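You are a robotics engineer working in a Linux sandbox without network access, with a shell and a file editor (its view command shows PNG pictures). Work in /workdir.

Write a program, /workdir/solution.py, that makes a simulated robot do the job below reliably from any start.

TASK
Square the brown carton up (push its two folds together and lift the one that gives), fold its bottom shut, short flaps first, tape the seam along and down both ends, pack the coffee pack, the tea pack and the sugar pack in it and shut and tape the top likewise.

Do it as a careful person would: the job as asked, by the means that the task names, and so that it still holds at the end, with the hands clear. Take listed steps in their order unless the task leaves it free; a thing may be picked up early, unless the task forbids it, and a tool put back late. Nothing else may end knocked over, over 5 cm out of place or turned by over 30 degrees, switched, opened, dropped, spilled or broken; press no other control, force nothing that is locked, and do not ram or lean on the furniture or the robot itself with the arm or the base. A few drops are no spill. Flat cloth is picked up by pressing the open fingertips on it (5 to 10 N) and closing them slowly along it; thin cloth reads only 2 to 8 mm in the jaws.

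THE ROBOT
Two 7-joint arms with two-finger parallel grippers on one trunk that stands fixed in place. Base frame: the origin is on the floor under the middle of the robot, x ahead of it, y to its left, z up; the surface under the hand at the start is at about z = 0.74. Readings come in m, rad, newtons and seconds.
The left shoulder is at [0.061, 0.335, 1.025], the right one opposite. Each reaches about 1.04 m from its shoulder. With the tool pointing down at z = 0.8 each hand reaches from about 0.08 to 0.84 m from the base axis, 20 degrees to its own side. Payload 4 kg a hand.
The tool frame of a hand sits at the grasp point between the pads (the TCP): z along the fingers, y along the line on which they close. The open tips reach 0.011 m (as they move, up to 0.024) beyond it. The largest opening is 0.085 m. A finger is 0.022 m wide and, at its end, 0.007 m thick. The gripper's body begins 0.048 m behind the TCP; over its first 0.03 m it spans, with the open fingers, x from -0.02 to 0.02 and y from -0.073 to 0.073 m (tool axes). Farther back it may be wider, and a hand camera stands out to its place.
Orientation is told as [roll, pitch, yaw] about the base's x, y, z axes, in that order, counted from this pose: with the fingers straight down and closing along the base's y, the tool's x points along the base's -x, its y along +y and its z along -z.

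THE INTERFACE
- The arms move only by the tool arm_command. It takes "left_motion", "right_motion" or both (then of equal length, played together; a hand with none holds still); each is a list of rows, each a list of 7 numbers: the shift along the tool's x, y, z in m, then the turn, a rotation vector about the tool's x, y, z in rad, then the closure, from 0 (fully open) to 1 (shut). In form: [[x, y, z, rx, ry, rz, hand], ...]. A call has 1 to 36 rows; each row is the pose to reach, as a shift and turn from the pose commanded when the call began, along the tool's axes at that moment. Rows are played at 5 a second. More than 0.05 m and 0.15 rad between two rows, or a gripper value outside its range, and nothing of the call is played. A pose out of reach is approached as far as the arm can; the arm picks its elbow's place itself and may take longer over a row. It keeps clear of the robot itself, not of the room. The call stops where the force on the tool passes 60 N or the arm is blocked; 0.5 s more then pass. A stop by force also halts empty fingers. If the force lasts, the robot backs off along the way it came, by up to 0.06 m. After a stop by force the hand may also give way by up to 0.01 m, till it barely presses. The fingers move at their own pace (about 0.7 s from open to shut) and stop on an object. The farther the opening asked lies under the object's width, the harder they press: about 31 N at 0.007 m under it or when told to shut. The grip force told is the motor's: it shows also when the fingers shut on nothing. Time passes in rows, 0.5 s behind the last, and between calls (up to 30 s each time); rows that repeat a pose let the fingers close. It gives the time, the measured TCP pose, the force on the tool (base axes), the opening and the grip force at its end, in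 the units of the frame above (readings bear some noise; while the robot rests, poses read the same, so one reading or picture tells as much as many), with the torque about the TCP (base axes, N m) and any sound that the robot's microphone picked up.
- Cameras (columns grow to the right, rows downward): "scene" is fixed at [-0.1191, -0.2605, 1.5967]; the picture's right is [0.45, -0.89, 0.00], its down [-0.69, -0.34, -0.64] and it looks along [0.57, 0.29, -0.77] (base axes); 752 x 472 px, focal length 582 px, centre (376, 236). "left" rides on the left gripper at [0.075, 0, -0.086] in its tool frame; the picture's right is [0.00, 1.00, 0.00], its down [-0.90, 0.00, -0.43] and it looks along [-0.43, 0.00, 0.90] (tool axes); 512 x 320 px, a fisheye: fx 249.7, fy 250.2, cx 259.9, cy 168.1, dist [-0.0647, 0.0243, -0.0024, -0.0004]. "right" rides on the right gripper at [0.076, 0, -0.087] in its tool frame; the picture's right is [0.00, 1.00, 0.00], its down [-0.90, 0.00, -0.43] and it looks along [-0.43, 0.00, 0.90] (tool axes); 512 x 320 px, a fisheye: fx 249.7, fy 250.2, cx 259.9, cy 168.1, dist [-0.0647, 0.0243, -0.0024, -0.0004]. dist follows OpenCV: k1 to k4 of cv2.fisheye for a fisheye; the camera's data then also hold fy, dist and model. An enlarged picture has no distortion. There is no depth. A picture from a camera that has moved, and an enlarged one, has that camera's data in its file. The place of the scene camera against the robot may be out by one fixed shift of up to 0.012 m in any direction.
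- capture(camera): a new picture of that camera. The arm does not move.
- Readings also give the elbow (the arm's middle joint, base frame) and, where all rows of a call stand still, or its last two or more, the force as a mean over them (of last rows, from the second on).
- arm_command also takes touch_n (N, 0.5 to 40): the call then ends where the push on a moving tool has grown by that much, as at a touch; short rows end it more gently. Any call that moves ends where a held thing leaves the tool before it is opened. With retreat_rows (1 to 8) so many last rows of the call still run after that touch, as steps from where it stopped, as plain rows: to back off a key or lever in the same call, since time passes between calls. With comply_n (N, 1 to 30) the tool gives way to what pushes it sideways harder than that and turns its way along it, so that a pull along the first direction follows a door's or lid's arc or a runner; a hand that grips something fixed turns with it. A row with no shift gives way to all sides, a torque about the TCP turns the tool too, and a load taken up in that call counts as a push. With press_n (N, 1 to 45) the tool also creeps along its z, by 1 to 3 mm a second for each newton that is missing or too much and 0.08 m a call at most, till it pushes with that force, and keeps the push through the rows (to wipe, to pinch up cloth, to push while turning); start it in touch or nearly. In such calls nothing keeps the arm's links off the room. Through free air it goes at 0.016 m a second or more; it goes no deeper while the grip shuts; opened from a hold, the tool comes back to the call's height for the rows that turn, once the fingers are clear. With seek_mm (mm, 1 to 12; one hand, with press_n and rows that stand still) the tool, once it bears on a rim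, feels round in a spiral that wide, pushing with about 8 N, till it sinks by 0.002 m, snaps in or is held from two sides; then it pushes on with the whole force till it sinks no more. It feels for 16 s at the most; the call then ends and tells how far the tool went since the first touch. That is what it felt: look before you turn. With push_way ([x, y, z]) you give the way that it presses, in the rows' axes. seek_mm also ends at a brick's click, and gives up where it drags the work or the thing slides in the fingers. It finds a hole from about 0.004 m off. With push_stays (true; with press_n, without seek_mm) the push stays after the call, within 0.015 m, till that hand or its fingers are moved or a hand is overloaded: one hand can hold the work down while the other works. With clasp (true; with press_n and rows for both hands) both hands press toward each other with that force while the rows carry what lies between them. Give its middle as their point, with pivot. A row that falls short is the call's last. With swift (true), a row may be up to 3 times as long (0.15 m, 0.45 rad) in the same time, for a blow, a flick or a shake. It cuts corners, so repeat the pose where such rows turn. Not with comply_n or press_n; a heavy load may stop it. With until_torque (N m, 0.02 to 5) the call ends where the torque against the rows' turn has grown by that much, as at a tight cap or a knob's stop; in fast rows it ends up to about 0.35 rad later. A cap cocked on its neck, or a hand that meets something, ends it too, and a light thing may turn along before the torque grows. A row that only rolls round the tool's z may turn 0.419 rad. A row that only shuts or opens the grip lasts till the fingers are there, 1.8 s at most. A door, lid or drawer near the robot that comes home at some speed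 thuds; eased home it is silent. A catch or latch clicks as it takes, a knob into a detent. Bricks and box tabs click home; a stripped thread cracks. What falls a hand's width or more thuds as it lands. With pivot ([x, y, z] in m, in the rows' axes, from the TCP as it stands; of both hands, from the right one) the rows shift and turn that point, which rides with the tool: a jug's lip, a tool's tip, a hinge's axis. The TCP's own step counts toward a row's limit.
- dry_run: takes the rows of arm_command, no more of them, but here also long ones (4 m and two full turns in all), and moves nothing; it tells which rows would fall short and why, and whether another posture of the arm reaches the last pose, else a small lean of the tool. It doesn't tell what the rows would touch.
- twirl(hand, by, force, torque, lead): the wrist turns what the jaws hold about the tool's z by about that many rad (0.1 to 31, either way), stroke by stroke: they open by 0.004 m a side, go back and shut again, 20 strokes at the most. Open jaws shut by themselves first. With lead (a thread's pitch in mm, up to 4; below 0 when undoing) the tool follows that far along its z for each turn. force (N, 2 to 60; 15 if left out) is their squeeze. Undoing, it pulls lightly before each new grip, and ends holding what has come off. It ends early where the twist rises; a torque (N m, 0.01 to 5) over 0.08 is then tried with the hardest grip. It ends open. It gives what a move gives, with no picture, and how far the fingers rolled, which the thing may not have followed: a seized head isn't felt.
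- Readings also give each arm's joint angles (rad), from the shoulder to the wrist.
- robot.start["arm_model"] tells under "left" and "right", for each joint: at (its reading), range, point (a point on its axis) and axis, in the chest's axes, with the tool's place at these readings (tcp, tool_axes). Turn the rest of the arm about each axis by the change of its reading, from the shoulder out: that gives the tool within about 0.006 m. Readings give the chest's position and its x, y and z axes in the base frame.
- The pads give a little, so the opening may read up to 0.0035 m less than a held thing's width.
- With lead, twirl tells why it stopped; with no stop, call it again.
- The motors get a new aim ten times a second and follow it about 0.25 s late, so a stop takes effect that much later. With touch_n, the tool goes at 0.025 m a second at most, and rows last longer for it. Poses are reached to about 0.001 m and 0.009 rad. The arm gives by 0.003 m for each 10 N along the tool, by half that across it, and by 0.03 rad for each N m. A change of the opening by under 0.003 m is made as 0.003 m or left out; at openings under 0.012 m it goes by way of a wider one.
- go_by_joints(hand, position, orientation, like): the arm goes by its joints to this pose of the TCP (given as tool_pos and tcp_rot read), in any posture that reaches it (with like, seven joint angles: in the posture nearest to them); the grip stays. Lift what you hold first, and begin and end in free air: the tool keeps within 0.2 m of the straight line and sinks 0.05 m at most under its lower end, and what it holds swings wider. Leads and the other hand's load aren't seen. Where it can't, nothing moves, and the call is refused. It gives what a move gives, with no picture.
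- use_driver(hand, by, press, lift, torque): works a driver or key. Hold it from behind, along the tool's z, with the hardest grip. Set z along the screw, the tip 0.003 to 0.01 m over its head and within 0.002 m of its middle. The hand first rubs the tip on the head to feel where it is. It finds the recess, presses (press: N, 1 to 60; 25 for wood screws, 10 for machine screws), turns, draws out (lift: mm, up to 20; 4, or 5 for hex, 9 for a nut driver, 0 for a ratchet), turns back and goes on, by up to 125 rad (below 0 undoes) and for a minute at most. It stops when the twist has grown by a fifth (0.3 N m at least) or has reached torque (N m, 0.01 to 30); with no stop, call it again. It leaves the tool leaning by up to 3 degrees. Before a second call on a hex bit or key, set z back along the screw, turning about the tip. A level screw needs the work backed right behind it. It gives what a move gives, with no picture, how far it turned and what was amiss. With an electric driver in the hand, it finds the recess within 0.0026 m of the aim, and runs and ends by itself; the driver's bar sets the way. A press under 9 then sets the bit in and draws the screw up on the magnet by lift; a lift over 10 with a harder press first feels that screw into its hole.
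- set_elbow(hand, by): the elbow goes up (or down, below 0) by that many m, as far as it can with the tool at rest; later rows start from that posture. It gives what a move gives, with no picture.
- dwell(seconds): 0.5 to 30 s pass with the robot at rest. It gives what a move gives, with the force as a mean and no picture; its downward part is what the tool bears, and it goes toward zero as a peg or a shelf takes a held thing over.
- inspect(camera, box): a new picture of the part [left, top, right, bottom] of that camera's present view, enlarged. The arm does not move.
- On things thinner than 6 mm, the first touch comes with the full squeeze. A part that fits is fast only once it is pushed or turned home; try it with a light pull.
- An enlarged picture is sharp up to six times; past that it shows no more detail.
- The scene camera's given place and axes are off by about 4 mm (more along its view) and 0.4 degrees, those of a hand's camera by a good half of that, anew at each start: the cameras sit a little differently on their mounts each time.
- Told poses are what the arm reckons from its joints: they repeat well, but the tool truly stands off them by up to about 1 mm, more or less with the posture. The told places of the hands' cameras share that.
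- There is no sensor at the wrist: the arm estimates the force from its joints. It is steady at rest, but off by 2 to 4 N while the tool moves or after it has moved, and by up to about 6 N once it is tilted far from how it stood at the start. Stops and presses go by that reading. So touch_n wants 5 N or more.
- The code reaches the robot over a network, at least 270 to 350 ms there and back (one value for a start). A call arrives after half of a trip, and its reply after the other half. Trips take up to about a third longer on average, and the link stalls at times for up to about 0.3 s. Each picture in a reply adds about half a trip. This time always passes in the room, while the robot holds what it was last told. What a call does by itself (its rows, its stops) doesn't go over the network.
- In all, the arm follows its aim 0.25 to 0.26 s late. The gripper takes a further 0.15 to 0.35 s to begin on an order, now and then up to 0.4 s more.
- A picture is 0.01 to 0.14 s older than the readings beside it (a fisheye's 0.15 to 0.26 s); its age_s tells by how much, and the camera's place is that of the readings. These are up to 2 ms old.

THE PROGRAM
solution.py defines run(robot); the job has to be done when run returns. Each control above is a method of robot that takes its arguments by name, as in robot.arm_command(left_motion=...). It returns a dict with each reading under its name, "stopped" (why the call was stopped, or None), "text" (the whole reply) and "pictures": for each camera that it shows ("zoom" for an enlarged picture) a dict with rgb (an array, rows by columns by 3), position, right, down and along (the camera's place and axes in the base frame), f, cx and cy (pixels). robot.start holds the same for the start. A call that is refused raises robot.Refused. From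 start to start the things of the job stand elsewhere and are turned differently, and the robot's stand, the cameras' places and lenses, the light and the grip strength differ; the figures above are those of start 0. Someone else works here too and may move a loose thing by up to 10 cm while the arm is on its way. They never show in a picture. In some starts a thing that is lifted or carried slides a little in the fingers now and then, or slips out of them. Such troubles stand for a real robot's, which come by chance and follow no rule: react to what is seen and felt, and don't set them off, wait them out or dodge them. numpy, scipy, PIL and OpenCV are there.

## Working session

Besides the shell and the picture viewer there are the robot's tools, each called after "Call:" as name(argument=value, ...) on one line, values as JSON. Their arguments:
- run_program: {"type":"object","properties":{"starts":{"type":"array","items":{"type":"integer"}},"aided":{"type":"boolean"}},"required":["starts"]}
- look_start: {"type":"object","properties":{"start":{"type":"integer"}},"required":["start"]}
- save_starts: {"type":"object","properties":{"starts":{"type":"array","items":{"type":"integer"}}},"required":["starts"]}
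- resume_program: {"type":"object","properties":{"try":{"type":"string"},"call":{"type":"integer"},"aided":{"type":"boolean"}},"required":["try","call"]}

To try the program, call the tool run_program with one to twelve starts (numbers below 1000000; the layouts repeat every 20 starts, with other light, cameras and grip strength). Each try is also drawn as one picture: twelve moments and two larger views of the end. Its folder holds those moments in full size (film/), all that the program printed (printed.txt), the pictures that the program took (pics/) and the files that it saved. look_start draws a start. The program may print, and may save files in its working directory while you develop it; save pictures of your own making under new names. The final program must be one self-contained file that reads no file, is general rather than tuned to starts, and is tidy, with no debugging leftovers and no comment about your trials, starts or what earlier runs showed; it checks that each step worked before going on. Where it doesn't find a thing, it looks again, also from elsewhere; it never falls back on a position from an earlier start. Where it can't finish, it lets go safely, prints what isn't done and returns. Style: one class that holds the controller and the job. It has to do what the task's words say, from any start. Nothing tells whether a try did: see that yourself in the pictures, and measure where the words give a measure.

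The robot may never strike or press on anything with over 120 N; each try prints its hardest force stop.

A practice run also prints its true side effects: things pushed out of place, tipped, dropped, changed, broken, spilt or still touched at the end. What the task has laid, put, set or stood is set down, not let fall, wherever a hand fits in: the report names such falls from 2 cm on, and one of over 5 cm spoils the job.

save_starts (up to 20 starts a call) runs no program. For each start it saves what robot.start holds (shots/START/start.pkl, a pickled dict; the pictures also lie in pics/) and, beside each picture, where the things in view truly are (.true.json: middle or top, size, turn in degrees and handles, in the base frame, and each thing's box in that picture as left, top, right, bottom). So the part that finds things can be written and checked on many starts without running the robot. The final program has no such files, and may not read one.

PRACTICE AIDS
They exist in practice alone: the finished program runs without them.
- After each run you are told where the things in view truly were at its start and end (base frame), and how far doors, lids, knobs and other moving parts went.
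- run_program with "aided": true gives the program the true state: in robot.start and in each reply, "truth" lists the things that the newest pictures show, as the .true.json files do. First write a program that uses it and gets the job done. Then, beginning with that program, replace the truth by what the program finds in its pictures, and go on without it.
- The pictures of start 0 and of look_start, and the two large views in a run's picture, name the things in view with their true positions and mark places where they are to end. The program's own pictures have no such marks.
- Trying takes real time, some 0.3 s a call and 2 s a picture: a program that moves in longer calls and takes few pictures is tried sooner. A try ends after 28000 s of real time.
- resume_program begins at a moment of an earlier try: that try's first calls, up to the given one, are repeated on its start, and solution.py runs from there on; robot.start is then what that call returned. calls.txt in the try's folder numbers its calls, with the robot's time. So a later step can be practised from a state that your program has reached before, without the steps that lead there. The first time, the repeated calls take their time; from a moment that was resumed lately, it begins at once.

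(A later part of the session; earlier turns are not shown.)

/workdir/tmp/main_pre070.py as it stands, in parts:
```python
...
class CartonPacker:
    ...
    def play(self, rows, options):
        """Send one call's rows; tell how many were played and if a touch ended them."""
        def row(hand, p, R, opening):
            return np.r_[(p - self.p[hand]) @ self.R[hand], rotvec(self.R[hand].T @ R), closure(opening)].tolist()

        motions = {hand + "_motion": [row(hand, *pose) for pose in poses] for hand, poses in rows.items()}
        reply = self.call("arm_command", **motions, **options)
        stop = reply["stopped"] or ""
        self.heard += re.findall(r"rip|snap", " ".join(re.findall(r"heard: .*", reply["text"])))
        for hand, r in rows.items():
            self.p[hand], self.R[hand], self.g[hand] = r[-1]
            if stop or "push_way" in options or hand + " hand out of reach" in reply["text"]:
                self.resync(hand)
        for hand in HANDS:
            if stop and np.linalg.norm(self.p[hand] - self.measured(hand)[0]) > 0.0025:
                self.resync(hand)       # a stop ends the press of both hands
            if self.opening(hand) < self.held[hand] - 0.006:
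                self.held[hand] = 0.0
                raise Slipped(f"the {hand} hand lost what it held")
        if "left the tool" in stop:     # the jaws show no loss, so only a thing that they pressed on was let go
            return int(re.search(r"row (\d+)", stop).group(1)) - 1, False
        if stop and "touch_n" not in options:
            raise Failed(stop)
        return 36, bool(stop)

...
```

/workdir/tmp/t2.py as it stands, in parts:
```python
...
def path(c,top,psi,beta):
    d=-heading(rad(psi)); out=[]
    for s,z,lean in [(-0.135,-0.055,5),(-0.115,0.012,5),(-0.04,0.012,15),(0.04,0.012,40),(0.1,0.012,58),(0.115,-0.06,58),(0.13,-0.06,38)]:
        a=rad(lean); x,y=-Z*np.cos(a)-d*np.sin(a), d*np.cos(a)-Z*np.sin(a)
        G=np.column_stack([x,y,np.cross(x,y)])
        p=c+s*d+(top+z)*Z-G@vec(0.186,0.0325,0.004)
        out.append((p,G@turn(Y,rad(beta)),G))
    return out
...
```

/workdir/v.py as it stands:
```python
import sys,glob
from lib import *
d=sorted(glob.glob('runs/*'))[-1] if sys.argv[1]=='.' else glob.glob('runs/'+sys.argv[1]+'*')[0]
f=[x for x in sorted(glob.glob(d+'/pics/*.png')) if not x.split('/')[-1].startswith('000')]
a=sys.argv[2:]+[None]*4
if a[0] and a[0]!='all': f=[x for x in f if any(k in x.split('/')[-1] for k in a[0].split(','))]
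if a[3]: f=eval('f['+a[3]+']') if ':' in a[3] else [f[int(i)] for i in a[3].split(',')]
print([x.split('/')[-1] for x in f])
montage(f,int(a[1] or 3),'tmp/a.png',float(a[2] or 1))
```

```bash
cd /workdir && cat src/dev.py; cat mk2.py
```

```text
# ======== development only ========
import pickle, base64, zlib, sys, time as _time
_fit = fit
FITS = []
def fit(*a):
    r = _fit(*a); FITS.append(round(float(r[1]), 2)); return r

class Dev(CartonPacker):
    def __init__(self, robot):
        if STATE:
            S = pickle.loads(zlib.decompress(base64.b64decode(STATE)))
            robot.start = dict(robot.start, arm_model=S["model"]); robot.start.setdefault("chest position", S["chest"])
        super().__init__(robot)
        self.T, self.shots, self.depth = {}, [], 0
        if STATE:
            self.__dict__.update(S); self.g = {h: self.opening(h) for h in HANDS}
        for n in PACKS: self.stances.setdefault(n, (*PACKS[n][1], 0))
        if STATE and self.gun_home is None and "gun" in self.places: self.gun_home = self.places["gun"]
    def note(self, *a):
        print(f"{self.now['time']:.0f}", *a)
    def st(self, hand):
        L = self.now
        return f"{hand[0]}{np.round(L[hand+'_tool_pos'],4).tolist()} F{L[hand+'_force']} w{L[hand+'_gripper_width']}"
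    def call(self, control, **args):
        who = [f.f_code.co_name for f in self.frames() if f.f_code.co_name not in ("call", "play", "follow", "move", "both", "shift", "<lambda>", "wrapper", "<listcomp>", "<genexpr>")][0]
        try:
            r = super().call(control, **args)
        except self.robot.Refused as e:
            self.note("REFUSED", who, control, args.get("hand"), str(e)[:200]); raise
        if control == "capture":
            self.T.update({t["name"].replace("brown carton ", ""): t for t in r.get("truth", [])}); self.lastT = r.get("truth", [])
        else:
            hands = [h for h in HANDS if h + "_motion" in args or args.get("hand") == h] or HANDS
            extra = [l[:150] for l in r["text"].split("\n") if any(k in l for k in ("reach", "heard", "slid", "short"))]
            if r["stopped"]: extra.append("touch" if "as much as was asked" in r["stopped"] else "STOP " + r["stopped"][:110])
            if extra or who not in ("approach", "rise", "jaws", "spread"):
                self.note("  .", who, *[self.st(h) for h in hands], *(["! " + " | ".join(extra)] if extra else []))
        return r
    def frames(self):
        f = sys._getframe(1)
        while f: yield f; f = f.f_back
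    def posture(self, hand, poses):
        q, cost = super().posture(hand, poses)
        if cost > 0.9 and sys._getframe(1).f_code.co_name == "approach": self.note("cost", hand, sys._getframe(2).f_code.co_name, np.round(q, 1), round(cost, 2))
        return q, cost
    def look(self, hand):
        v = super().look(hand)
        self.shots.append(dict(time=self.now["time"], view={k: x for k, x in v.items() if k != "colour"}, truth=getattr(self, "lastT", []), cast=self.cast[hand],
                               who=[f.f_code.co_name for f in self.frames()][1:5]))
        return v
    def carton_truth(self):
        T = self.T; c = T.get("brown carton")
        if not c: return ""
        return f"true {c['centre']} {c['yaw']:.0f} " + " ".join(f"{''.join(w[0] for w in k.split())}={v['now']:.0f}" for k, v in sorted(T.items()) if abs(v.get("now", 0)) > 1.5)
    def find(self, name, views, *a):
        FITS.clear(); ok = super().find(name, views, *a); p = self.places.get(name); p = np.zeros(3) if p is None else p
        t = self.T.get({"gun": "red tape gun", "flat carton": "brown carton"}.get(name, name + " pack")); e = ""
        if t and ok:
            c, yaw = vec(*t["centre"]), rad(t["yaw"])
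            if name == "gun": c = vec(*t["handles"][0]) + turn(Z, yaw) @ vec(0.131, 0.0265, 0)
            if name == "flat carton": c = c + 0.07 * heading(yaw); yaw += np.pi / 2
            e = f"err {np.round((p[:2]-c[:2])*1e3,1).tolist()} {np.degrees(wrap(p[2]-yaw)):.1f}"
        self.note("find", name + "(up)" * (name == "gun" and self.upturned), ok, np.round(p, 3).tolist(), sorted(FITS)[::-1][:4], e, *([self.stances[name], t and t["centre"][2]] if name in self.fallen else [])); return ok
    def find_carton(self, rim, yaw):
        FITS.clear()
        try: p, v = super().find_carton(rim, yaw)
        except Failed: self.note("carton?", FITS, self.carton_truth()); raise
        self.note("carton", np.round(p, 4).tolist(), FITS, self.carton_truth()); return p, v
    def carton_shape(self, *a):
        FITS.clear(); r = super().carton_shape(*a); self.note("shape", r[0], np.round(r[1], 3).tolist(), max(FITS), self.carton_truth()); return r
    def look_at(self, place):
        self.T = {}; return super().look_at(place)
    def roll_over(self, place, *a):
        self.note("roll", np.round(place, 4).tolist(), FITS[-7:], self.carton_truth()); return super().roll_over(place, *a)
    def open_out(self, place, *a):
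        self.note("open", np.round(place, 4).tolist(), a, FITS[-7:], self.carton_truth()); super().open_out(place, *a)
    def choose_spot(self):
        super().choose_spot(); self.note("spot", np.round(self.spot, 3), "edge", GRID[self.bench][:, 0].min().round(3), "left", GRID[self.bench][:, 1].max().round(3))
    def hub_in_hand(self):
        h = super().hub_in_hand(); self.note("hub", np.round(h * 1e3, 1), "T", np.round(vec(*self.now["right_ft_torque"]) @ self.R["right"], 2), "grip", self.now["right_grip_force"]); return h
    def taped(self, *a):
        r = super().taped(*a); self.note("taped", bool(r[0]), {h: bool(e) for h, e in r[1].items()}); return r
    def stow(self, name):
        r = super().stow(name); self.note("stowed", name, r, FITS[-1:], self.T.get(name + " pack", {}).get("centre")); return r
    def grip(self, hand, width):
        r = super().grip(hand, width); self.note('grip', r, self.opening(hand), round(self.R[hand][2, 1], 2)); return r
    def nudge(self, name):
        self.note("NUDGE", name); super().nudge(name)
    def steps(self):
        def wrap_step(k, step):
            def wrapper():
                S = {n: v for n, v in self.__dict__.items() if n not in ("robot", "now", "shots", "views", "T", "lastT")}
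                pickle.dump((self.now["time"], S), open(f"state{k}.pkl", "wb")); self.note("== step", k, f"cpu {_time.process_time():.0f}")
                step()
            return wrapper
        return [(n, wrap_step(k, s)) for k, (n, s) in enumerate(super().steps())][FIRST:LAST] + [("extra", lambda: extra(self))]

def run(robot):
    import io, contextlib
    job, out = Dev(robot), io.StringIO()
    try:
        with contextlib.redirect_stdout(out):
            job.run()
    finally:
        open("log.txt", "w").write(out.getvalue())
        pickle.dump(job.shots, open("shots.pkl", "wb"))
        print("\n".join(l[:200] for l in out.getvalue().split("\n") if l.startswith(("Stopped", "The "))) or "all done")
"""mk2.py [run first [last]] | final"""
import os,sys,glob,pickle,base64,zlib,re
a=sys.argv[1:]; main=open('src/main.py').read()
if a[:1]==['final']:
    open('solution.py','w').write(main); sys.exit()
state=None; first=0; last=None
if a and a[0]!='-':
    d=sorted(glob.glob('runs/'+a[0]+'*'))[0]; first=int(a[1]); t,S=pickle.load(open(f'{d}/state{first}.pkl','rb'))
    state=base64.b64encode(zlib.compress(pickle.dumps(S))).decode()
    L=[l.split() for l in open(d+'/calls.txt') if l[0].isdigit()]
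    print('resume',d,min(L,key=lambda l:abs(float(l[1])-t)),t)
if len(a)>2: last=int(a[2])
open('solution.py','w').write(main[:main.index('def run(robot):')]+open('src/dev.py').read()+(open(os.environ['X']).read() if 'X' in os.environ else '\ndef extra(self): pass\n')+f'\nSTATE={state!r}\nFIRST,LAST={first},{last}\n')
```

```bash
cd /workdir; python3 v.py 070_start213 "178_,179_,183_,190_,194_,197_,207_,208_,212_,213_,220_,221_" 3 0.85
```

```text
['178_left.png', '179_right.png', '183_right.png', '190_right.png', '194_right.png', '197_right.png', '207_left.png', '208_right.png', '212_left.png', '213_right.png', '220_left.png', '221_right.png']
```

View /workdir/tmp/a.png

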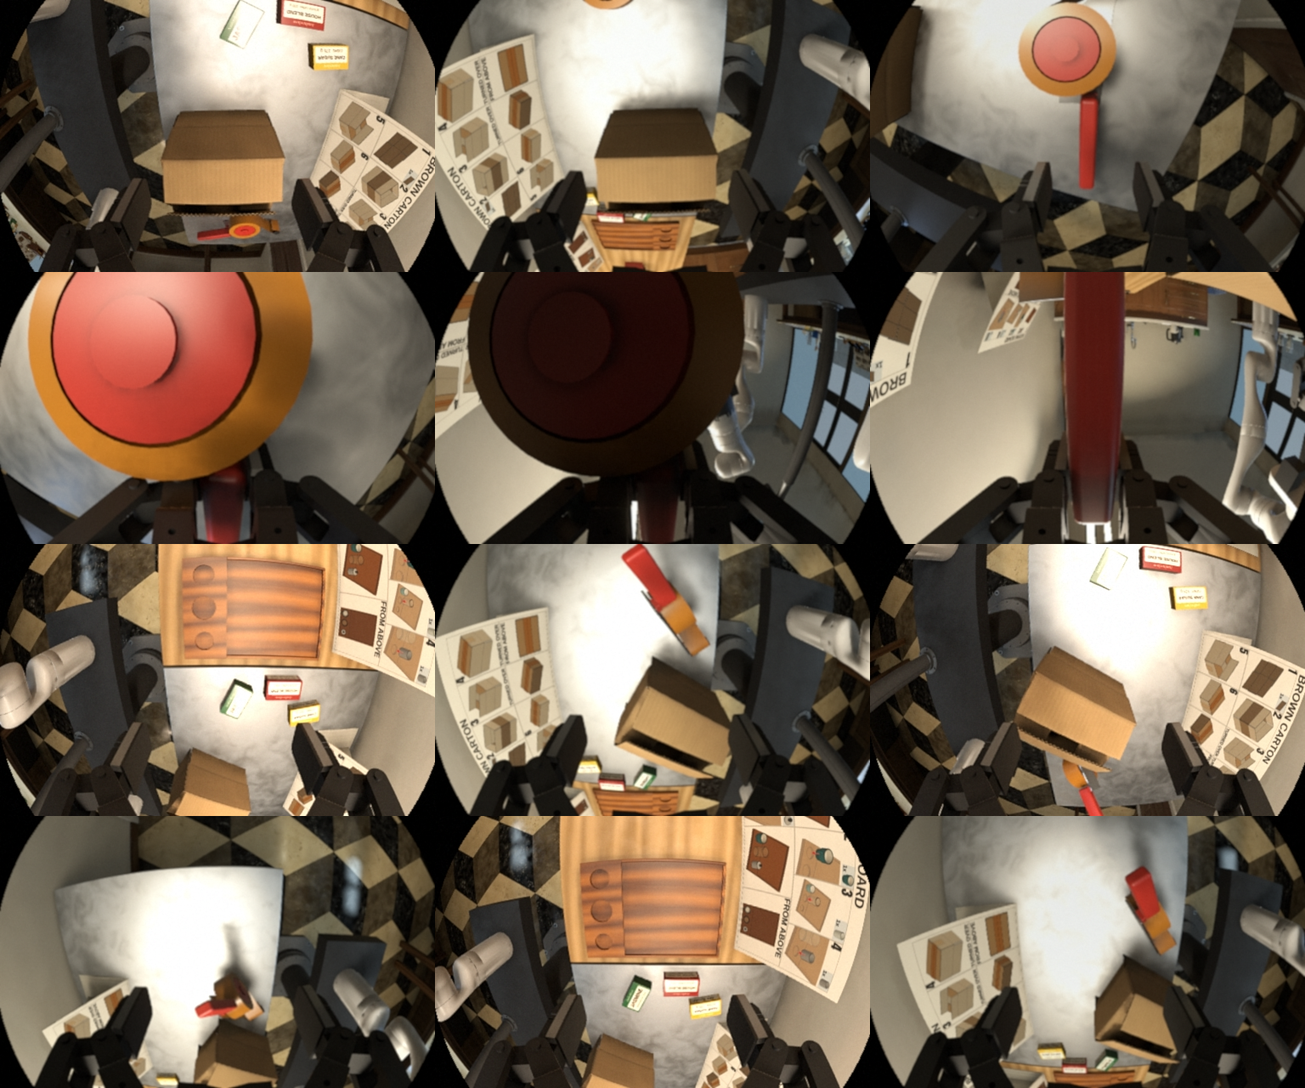

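```bash
cd /workdir && cat runs/070_start215/printed.txt; ls runs/070_start215/pics/*.png | xargs -n1 basename | tr '\n' ' '; echo; sed -n 270,452p runs/070_start215/calls.txt | sed 's/arm_command/a/; s/go_by_joints/j/; s/capture/C/; s/ s / /' | tr '\n' ';'
```

```text
Done: find the things
Done: make room for the carton
Done: square the carton up
Done: fold the bottom shut
Done: tape the bottom
Done: turn the carton upright
Stopped, because the packs do not go into the carton. Not done: pack the coffee, the tea and the sugar; fold the top shut; tape the top
000_left.png 000_right.png 000_scene.png 007_left.png 008_right.png 013_left.png 014_right.png 021_left.png 032_left.png 038_left.png 039_right.png 057_left.png 058_right.png 098_left.png 099_right.png 120_left.png 121_right.png 125_left.png 127_right.png 142_left.png 143_right.png 149_left.png 150_right.png 165_left.png 166_right.png 179_left.png 180_right.png 184_right.png 191_right.png 195_right.png 198_right.png 209_right.png 213_right.png 219_left.png 220_right.png 235_left.png 236_right.png 250_left.png 251_right.png 255_right.png 262_right.png 265_right.png 268_right.png 279_right.png 284_right.png 289_left.png 290_right.png 304_left.png 305_right.png 309_left.png 310_right.png 326_left.png 327_right.png 331_left.png 332_right.png 336_left.png 337_right.png 351_left.png 352_right.png 357_left.png 362_left.png 370_left.png 375_left.png 376_right.png 380_left.png 381_right.png 387_left.png 401_left.png 402_right.png 409_left.png 413_left.png 417_left.png 421_left.png 432_left.png 444_left.png 445_right.png 451_left.png 455_left.png 469_left.png 470_right.png 477_left.png 478_right.png 483_left.png 487_left.png 502_left.png 503_right.png 
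270 809.5 a;271 812.4 a;272 820.6 a;273 822.3 a;274 824.0 a;275 825.8 a;276 839.3 j;277 847.6 j;278 849.2 a;279 849.6 C;280 850.1 C;281 851.5 j;282 852.6 j;283 853.6 a;284 854.0 C;285 854.4 C;286 855.9 j;287 857.0 j;288 858.0 a;289 858.3 C;290 858.8 C;291 868.9 j;292 878.3 j;293 880.1 a;294 881.9 a;295 883.5 a;296 886.3 a;297 887.6 a;298 890.0 a;299 891.6 a;300 901.5 j;301 911.0 j;302 912.6 a;303 912.9 C;304 913.4 C;305 915.4 j;306 916.4 a;307 923.3 j;308 925.3 a;309 925.6 C;310 928.3 a;311 929.7 j;312 931.6 a;313 931.9 C;314 938.3 a;315 939.9 a;316 945.5 a;317 948.1 a;318 951.3 a;319 952.7 a;320 955.5 a;321 955.9 C;322 957.8 a;323 966.9 j;324 968.7 j;325 970.1 a;326 970.4 C;327 970.9 C;328 972.2 j;329 973.4 j;330 974.4 a;331 974.7 C;332 975.1 C;333 977.2 j;334 978.3 a;335 981.5 j;336 983.4 a;337 983.7 C;338 990.1 a;339 991.8 a;340 997.2 a;341 999.8 a;342 1001.4 a;343 1006.2 a;344 1015.5 a;345 1016.9 a;346 1020.5 a;347 1021.9 a;348 1024.1 j;349 1025.8 j;350 1027.3 a;351 1027.6 C;352 1028.1 C;353 1030.0 j;354 1031.0 a;355 1032.0 a;356 1034.3 j;357 1035.9 a;358 1036.3 C;359 1041.5 a;360 1053.0 j;361 1054.9 a;362 1055.1 C;363 1060.2 a;364 1061.5 j;365 1063.3 a;366 1063.6 C;367 1069.3 a;368 1070.3 a;369 1072.1 a;370 1072.3 C;371 1075.4 a;372 1076.7 j;373 1079.6 a;374 1086.6 a;375 1088.4 a;376 1090.9 a;377 1095.2 a;378 1096.7 j;379 1098.7 a;380 1099.0 C;381 1105.7 a;382 1107.2 a;383 1112.5 a;384 1115.3 a;385 1118.5 a;386 1119.9 a;387 1122.9 a;388 1124.5 a;389 1138.7 j;390 1140.5 j;391 1142.1 a;392 1142.4 C;393 1142.9 C;394 1144.8 j;395 1146.0 a;396 1152.3 j;397 1154.5 a;398 1154.8 C;399 1157.7 a;400 1159.1 j;401 1161.2 a;402 1161.5 C;403 1167.9 a;404 1169.4 a;405 1174.8 a;406 1177.4 a;407 1178.8 a;408 1184.5 a;409 1193.8 a;410 1195.3 a;411 1198.2 a;412 1200.0 a;413 1205.6 j;414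 1207.3 j;415 1208.7 a;416 1209.0 C;417 1209.4 C;418 1211.3 j;419 1212.5 a;420 1213.7 j;421 1215.3 j;422 1216.4 a;423 1216.7 C;424 1217.2 C;425 1219.2 j;426 1220.2 a;427 1226.6 j;428 1228.7 a;429 1229.1 C;430 1232.5 a;431 1233.8 j;432 1235.8 a;433 1236.1 C;434 1242.8 a;435 1244.4 a;436 1249.9 a;437 1252.5 a;438 1253.8 a;439 1259.4 a;440 1268.7 a;441 1270.1 a;442 1273.0 a;443 1274.8 a;444 1280.2 j;445 1282.0 j;446 1283.4 a;447 1283.7 C;448 1284.2 C;449 1286.1 j;450 1287.1 a;
```

View /workdir/runs/070_start215/film.png

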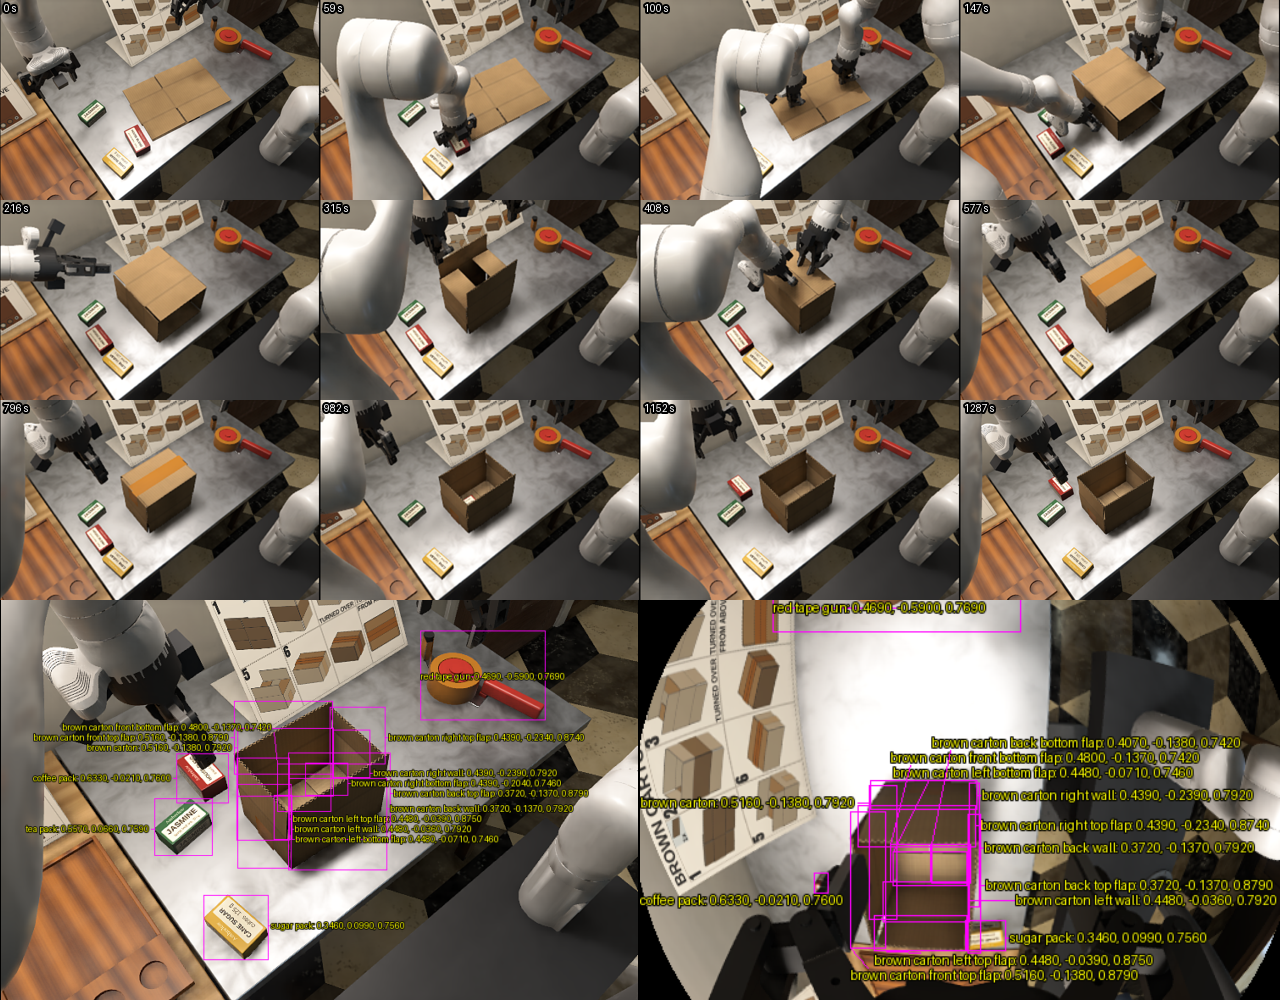

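```bash
cd /workdir && python3 v.py 070_start215 "351_,352_,362_,370_,375_,387_,401_,402_,409_,444_,445_,469_" 3 0.85
```

```text
['351_left.png', '352_right.png', '362_left.png', '370_left.png', '375_left.png', '387_left.png', '401_left.png', '402_right.png', '409_left.png', '444_left.png', '445_right.png', '469_left.png']
```

View /workdir/tmp/a.png

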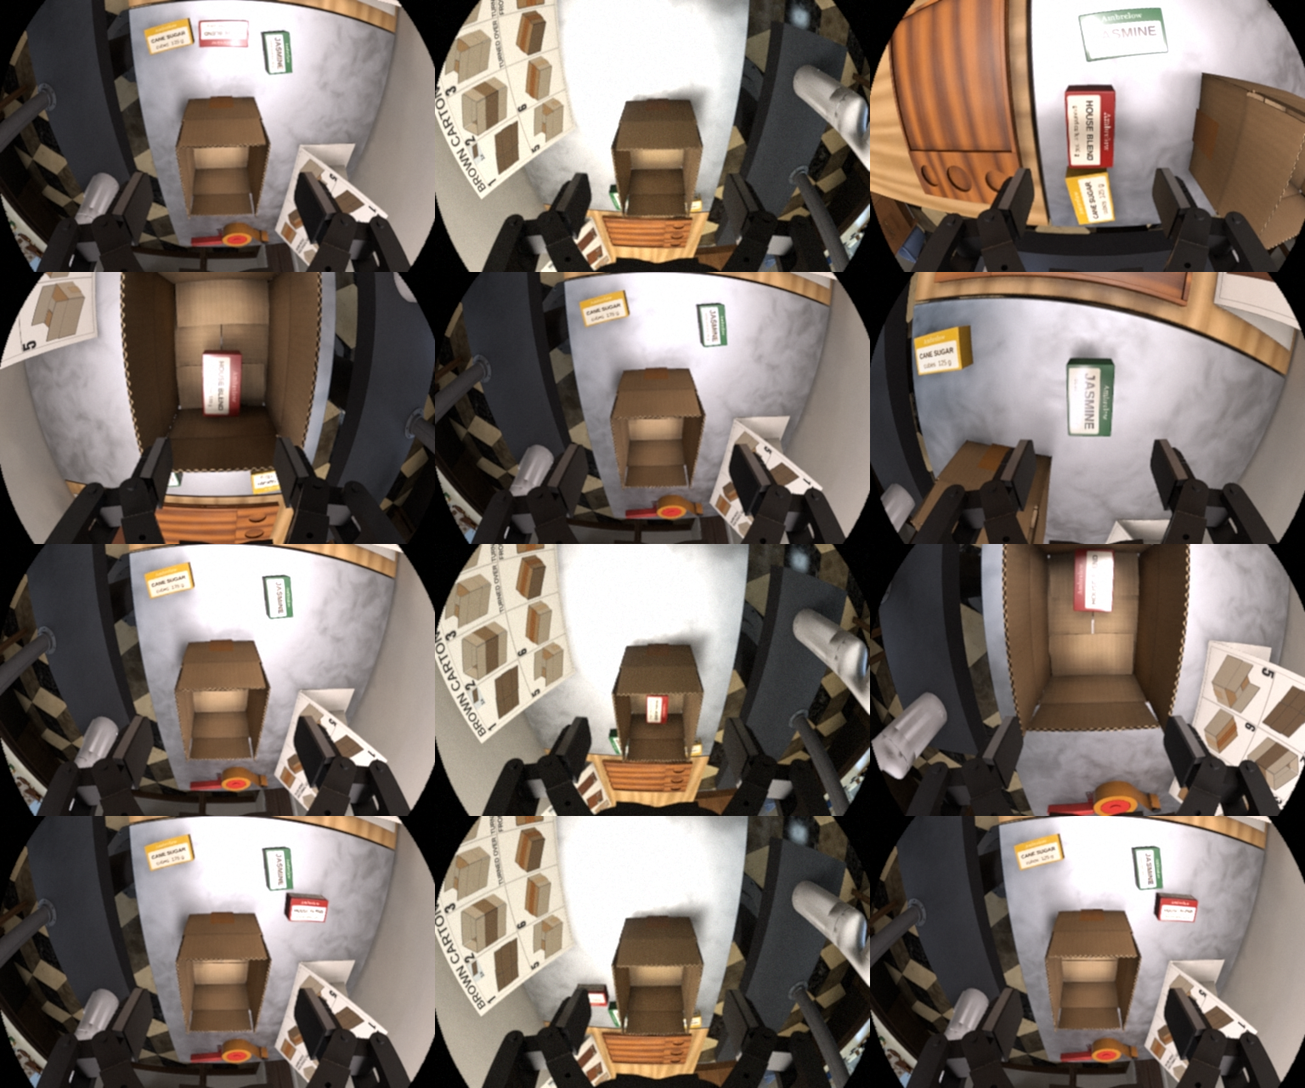

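```bash
cd /workdir && cat > tmp/probe.py <<'EOF'
import numpy as np, cv2
def run(robot):
    s = robot.start
    def show(tag, r):
        print(tag, r["time"], r["left_tool_pos"], r["left_tcp_rot"], "F", r["left_force"], "T", r["left_ft_torque"], r["left_gripper_width"], r.get("left_joint angles"), r.get("stopped"))
    show("start", s); print(s["text"][:1500])
    r = robot.capture(camera="scene")
    r = robot.dwell(seconds=0.5); show("dwell", r)
    g = 1 - 0.04 / 0.085
    for k in range(3):
        r = robot.arm_command(left_motion=[[0, 0, 0.035, 0, 0, 0, g], [0, 0, 0.07, 0, 0, 0, g]], touch_n=6); show("down", r); print(r["text"][:400])
        r = robot.dwell(seconds=0.5); show("dwell", r)
        r = robot.capture(camera="scene")
EOF
cp tmp/probe.py solution.py
```

```text
(no output)
```

Call:
resume_program(try="070_start215", call=406)

```text
start 215: the program ran to its end; ended at 1191 s after 11 calls; force stops 0; side effects: coffee pack is still touched; picture: runs/071_start215/film.png
truly, at the start (base frame, m): brown carton middle [0.444, -0.155, 0.742], turned -100.0 degrees; coffee pack middle [0.368, 0.005, 0.76], turned 171.0 degrees; brown carton inside top [0.4, -0.147, 0.813], turned -100.0 degrees; tea pack middle [0.556, 0.065, 0.759], turned -80.0 degrees; sugar pack middle [0.346, 0.099, 0.756], turned 10.0 degrees; brown carton back top flap middle [0.505, -0.307, 0.751], turned to 0.0 degrees (shut 90.0, open 0.0); brown carton back wall middle [0.42, -0.292, 0.751], turned to 178.0 degrees (shut 90.0, open 0.0); brown carton back bottom flap middle [0.335, -0.278, 0.751], turned to 0.0 degrees (shut 90.0, open 0.0); brown carton front top flap middle [0.529, -0.169, 0.742], turned to 0.0 degrees (shut 90.0, open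 0.0); carton leaflet middle [0.752, -0.384, 0.873], turned -89.0 degrees; serving board middle [0.48, 0.315, 0.748], turned -90.0 degrees; brown carton left top flap middle [0.53, -0.139, 0.748], turned to 0.0 degrees (shut 90.0, open 0.0); brown carton left wall middle [0.449, -0.125, 0.748], turned to 2.0 degrees (shut 90.0, open 0.0); brown carton front bottom flap middle [0.359, -0.14, 0.742], turned to 0.0 degrees (shut 90.0, open 0.0); red tape gun middle [0.466, -0.589, 0.769], turned 12.0 degrees; brown carton left bottom flap middle [0.368, -0.111, 0.748], turned to 0.0 degrees (shut 90.0, open 0.0)
truly, at the end (base frame, m): brown carton middle [0.516, -0.14, 0.792], turned -92.0 degrees; coffee pack middle [0.447, -0.093, 0.768], turned -92.0 degrees; brown carton inside top [0.444, -0.137, 0.748], turned -92.0 degrees; tea pack middle [0.557, 0.066, 0.759], turned -80.0 degrees; sugar pack middle [0.346, 0.099, 0.756], turned 10.0 degrees; brown carton left bottom flap middle [0.447, -0.074, 0.746], turned to 89.8 degrees (shut 90.0, open 0.0); brown carton front bottom flap middle [0.48, -0.139, 0.742], turned to 90.2 degrees (shut 90.0, open 0.0); brown carton back bottom flap middle [0.408, -0.141, 0.742], turned to 90.0 degrees (shut 90.0, open 0.0); brown carton left wall middle [0.447, -0.038, 0.792], turned to 87.8 degrees (shut 90.0, open 0.0); brown carton back wall middle [0.372, -0.14, 0.792], turned to 92.2 degrees (shut 90.0, open 0.0); brown carton right bottom flap middle [0.44, -0.206, 0.746], turned to 89.8 degrees (shut 90.0, open 0.0); brown carton left top flap middle [0.447, -0.041, 0.875], turned to 4.4 degrees (shut 90.0, open 0.0); brown carton front top flap middle [0.516, -0.14, 0.879], turned to -0.9 degrees (shut 90.0, open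 0.0); brown carton back top flap middle [0.372, -0.14, 0.879], turned to 0.3 degrees (shut 90.0, open 0.0); brown carton right wall middle [0.44, -0.242, 0.792], turned to 87.8 degrees (shut 90.0, open 0.0); brown carton right top flap middle [0.441, -0.236, 0.874], turned to 9.2 degrees (shut 90.0, open 0.0)
truly, parts that move: brown carton back top flap turns from 90 (shut) to 0 (open) degrees: 0 at the start, -0.3 to 1.9 on the way, 0.3 at the end; brown carton back wall turns from 90 (shut) to 0 (open) degrees: 178 at the start, 45 to 178 on the way, 92.2 at the end; brown carton back bottom flap turns from 90 (shut) to 0 (open) degrees: 0 at the start, 0 to 90.3 on the way, 90 at the end; brown carton front top flap turns from 90 (shut) to 0 (open) degrees: 0 at the start, -1.6 to 1.4 on the way, -0.9 at the end; brown carton left top flap turns from 90 (shut) to 0 (open) degrees: 0 at the start, 0 to 19.8 on the way, 4.4 at the end; brown carton left wall turns from 90 (shut) to 0 (open) degrees: 2 at the start, 2 to 135 on the way, 87.8 at the end; brown carton front bottom flap turns from 90 (shut) to 0 (open) degrees: 0 at the start, 0 to 90.4 on the way, 90.2 at the end; brown carton left bottom flap turns from 90 (shut) to 0 (open) degrees: 0 at the start, 0 to 148.1 on the way, 89.8 at the end
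16] stopped in row 1 (left hand): the force on the tool changed by as much as was asked; the commanded pose now lies on the row's line, as far along as the tool got
time: 1180.6
left_tool_pos: [0.4456, -0.1054, 0.8262]
left_tcp_rot: [0.0, 0.056, 1.537]
left_force: [0.2, -0.7, -1.9]
left_ft_torque: [-0.15, 0.07, 0.01]
left_gripper_width: 0.0515
left_grip_force: 38.5
left_joint angles: [0.667, 0.848, -0.295, 1.333, 0.223, 0.951, 0.616]
left_elbow: [0.3109, 0.14, 1.3042]
right_tool_pos: [0.3801, -0.3305, 1.1097]
right_tcp_rot: [0.002, -0.005, 1.571]
right_force:
dwell 1181.9 [0.4464, -0.1058, 0.8274] [-0.002, 0.058, 1.537] F [0.4, -1.5, -1.2] T [-0.05, 0.15, 0.01] 0.0515 [0.667, 0.846, -0.295, 1.332, 0.223, 0.951, 0.616] None
down 1185.7 [0.4462, -0.1078, 0.784] [-0.002, 0.058, 1.537] F [0.7, -0.8, 1.5] T [-0.1, 0.28, -0.02] 0.0515 [0.675, 0.911, -0.279, 1.356, 0.239, 0.864, 0.604] stopped in row 2 (left hand): the force on the tool changed by as much as was asked; the commanded pose now lies on the row's line, as far along as the tool got
time: 1185.7
left_tool_pos: [0.4462, -0.1078, 0.784]
left_tcp_rot: [-0.002, 0.058, 1.537]
left_force: [0.7, -0.8, 1.5]
left_ft_torque: [-0.1, 0.28, -0.02]
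left_gripper_width: 0.0515
left_grip_force: 38.8
left_joint angles: [0.675, 0.911, -0.279, 1.356, 0.239, 0.864, 0.604]
left_elbow: [0.322, 0.1271, 1.2841]
right_tool_pos: [0.38, -0.3304, 1.1097]
right_tcp_rot: [0.002, -0.005, 1.571]
right_force:
dwell 1187.1 [0.4463, -0.1078, 0.784] [0.0, 0.058, 1.537] F [0.7, -0.9, 1.4] T [-0.1, 0.27, -0.01] 0.0515 [0.675, 0.913, -0.281, 1.356, 0.239, 0.864, 0.606] None
down 1189.0 [0.4463, -0.1077, 0.7837] [-0.002, 0.058, 1.537] F [0.8, -0.8, 0.7] T [-0.05, 0.35, 0.1] 0.0515 [0.675, 0.913, -0.279, 1.356, 0.241, 0.864, 0.604] stopped in row 1 (left hand): the force on the tool changed by as much as was asked; the commanded pose now lies on the row's line, as far along as the tool got
time: 1189.0
left_tool_pos: [0.4463, -0.1077, 0.7837]
left_tcp_rot: [-0.002, 0.058, 1.537]
left_force: [0.8, -0.8, 0.7]
left_ft_torque: [-0.05, 0.35, 0.1]
left_gripper_width: 0.0515
left_grip_force: 39.0
left_joint angles: [0.675, 0.913, -0.279, 1.356, 0.241, 0.864, 0.604]
left_elbow: [0.322, 0.1271, 1.2841]
right_tool_pos: [0.38, -0.3304, 1.1098]
right_tcp_rot: [0.002, -0.005, 1.571]
right_force:
dwell 1190.3 [0.4464, -0.1078, 0.7837] [0.0, 0.058, 1.537] F [0.9, -0.9, 0.7] T [-0.06, 0.34, 0.11] 0.0515 [0.675, 0.913, -0.281, 1.354, 0.239, 0.864, 0.606] None
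```

```bash
cd /workdir && python3 mk2.py final; head -30 runs/071_start215/printed.txt | cut -c1-260; ls runs/071_start215/pics
```

```text
start 1177.4 [0.4454, -0.1048, 0.8289] [-0.002, 0.056, 1.538] F [0.6, 0.5, -0.3] T [-0.17, 0.08, -0.04] 0.0515 [0.668, 0.843, -0.293, 1.333, 0.223, 0.956, 0.616] None
time: 1177.4
left_tool_pos: [0.4454, -0.1048, 0.8289]
left_tcp_rot: [-0.002, 0.056, 1.538]
left_force: [0.6, 0.5, -0.3]
left_ft_torque: [-0.17, 0.08, -0.04]
left_gripper_width: 0.0515
left_grip_force: 38.7
left_joint angles: [0.668, 0.843, -0.293, 1.333, 0.223, 0.956, 0.616]
left_elbow: [0.3091, 0.1401, 1.3059]
right_tool_pos: [0.38, -0.3305, 1.1097]
right_tcp_rot: [0.002, -0.005, 1.571]
right_force: [-1.0, -0.2, 0.6]
right_ft_torque: [0.12, -0.44, 0.28]
right_gripper_width: 0.0851
right_grip_force: 0.0
right_joint angles: [-0.014, 0.017, -0.003, 1.637, -0.005, 1.491, -1.56]
right_elbow: [0.0672, -0.3349, 1.445]
left joints allow a turn about the tool's z of: [2.967, -4.363]
chest position: [-0.0, 0.0001, 1.0247]
chest axes: [[1.0, 0.0, 0.0], [0.0, 1.0, 0.0], [0.0, 0.0, 1.0]]
dwell 1179.2 [0.4453, -0.1048, 0.8286] [-0.002, 0.054, 1.538] F [1.2, 0.1, 0.2] T [-0.12, 0.14, -0.05] 0.0515 [0.668, 0.845, -0.293, 1.332, 0.223, 0.956, 0.616] None
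down 1180.6 [0.4456, -0.1054, 0.8262] [0.0, 0.056, 1.537] F [0.2, -0.7, -1.9] T [-0.15, 0.07, 0.01] 0.0515 [0.667, 0.848, -0.295, 1.333, 0.223, 0.951, 0.616] stopped in row 1 (left hand): the force on the tool changed by as much as was asked; the commanded pos
time: 1180.6
left_tool_pos: [0.4456, -0.1054, 0.8262]
left_tcp_rot: [0.0, 0.056, 1.537]
left_force: [0.2, -0.7, -1.9]
left_ft_torque: [-0.15, 0.07, 0.01]
left_gripper_width: 0.0515
left_grip_force: 38.5
461_scene.json
461_scene.png
465_scene.json
465_scene.png
468_scene.json
468_scene.png
471_scene.json
471_scene.png
```

```bash
cd /workdir; cat tmp/ed.py; cat lg.py; cat lib.py | head -60; cat > tmp/h1.py <<'EOF'
import sys,json,glob,numpy as np,cv2
sys.path.insert(0,'src'); from main import *
from PIL import Image
def load(f):
    j=json.load(open(f[:-4]+'.json')); return j
print(load('runs/070_start213/pics/197_right.png'))
EOF
python3 tmp/h1.py
```

```text
s=open('src/main.py').read()
def rep(a,b,n=1):
    global s
    assert s.count(a)==n,(s.count(a),a); s=s.replace(a,b)
def between(a,b,new):
    global s
    i=s.index(a); j=s.index(b,i); s=s[:i]+new+s[j:]
def save(): open('src/main.py','w').write(s)
"""lg.py run [start [from to] [grep]] : compact view of dev logs"""
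import sys,glob,re
a=sys.argv[1:]
ds=sorted(glob.glob(f'runs/{a[0]}*'+(f'_start{a[1]}' if len(a)>1 and a[1]!='-' else '')))
for d in ds:
    L=open(d+'/log.txt').read().split('\n')
    L=[re.sub(r'STOP stopped in row \d+ \((\w)\w+ hand\): the held thing left the tool.*',r'left-tool(\1)',l).replace(', ',',').replace('  . ','') for l in L if l and not l.startswith('Done')]
    if len(a)>=4 and a[2][0].isdigit():
        t=0
        for l in L:
            if l[0].isdigit(): t=float(l.split()[0])
            if float(a[2])<=t<=float(a[3]) and (len(a)<5 or re.search(a[4],l)): print(l[:190])
    else:
        print('##',d[5:],L[-1].split()[0])
        pat=a[2] if len(a)>2 else r'^The|^Stopped|REFUSED|reach|STOP|thud|False|carton\?|cost .* ([2-9]\.|\d\d+\.)\d+$'
        for l in L:
            if re.search(pat,l): print('  ',l[:190])
import json, numpy as np, cv2
from PIL import Image
def load(f):
    d=json.load(open(f.replace('.png','.json')))
    d={k:(np.array(v) if isinstance(v,list) else v) for k,v in d.items()}
    d['rgb']=np.array(Image.open(f).convert('RGB'))
    return d
def project(c,P):
    P=np.asarray(P,float); d=P-c['position']
    x=d@c['right']; y=d@c['down']; z=d@c['along']
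    if c.get('model')=='fisheye':
        r=np.hypot(x,y); th=np.arctan2(r,z); k=c['dist']
        td=th*(1+k[0]*th**2+k[1]*th**4+k[2]*th**6+k[3]*th**8)
        s=td/np.maximum(r,1e-9)
        return np.stack([c['cx']+c['f']*x*s,c['cy']+c['fy']*y*s],-1)
    return np.stack([c['cx']+c['f']*x/z,c['cy']+c['f']*y/z],-1)
def plane(c,O,U,V,w,h,res):
    u,v=np.meshgrid(np.arange(int(w/res))*res,np.arange(int(h/res))*res)
    P=np.array(O)+u[...,None]*np.array(U)+v[...,None]*np.array(V)
    q=project(c,P).astype(np.float32)
    return cv2.remap(c['rgb'],q[...,0],q[...,1],cv2.INTER_CUBIC)
def montage(fs,cols,out,scale=1):
    ims=[Image.open(f).convert('RGB') if isinstance(f,str) else Image.fromarray(f) for f in fs]
    w=max(i.width for i in ims);h=max(i.height for i in ims)
    W=Image.new('RGB',(w*cols,h*((len(ims)+cols-1)//cols)))
    for k,i in enumerate(ims): W.paste(i,((k%cols)*w,(k//cols)*h))
    if scale!=1: W=W.resize((int(W.width*scale),int(W.height*scale)),Image.LANCZOS)
    W.save(out)
{'position': [0.6134, -0.1627, 0.9537], 'right': [-0.9998, -0.0195, 0.0034], 'down': [0.0111, -0.4179, 0.9084], 'along': [-0.0163, 0.9083, 0.418], 'f': 249.7, 'cx': 259.9, 'cy': 168.1, 'fy': 250.2, 'dist': [-0.0647, 0.0243, -0.0024, -0.0004], 'model': 'fisheye', 'age_s': 0.191}
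```

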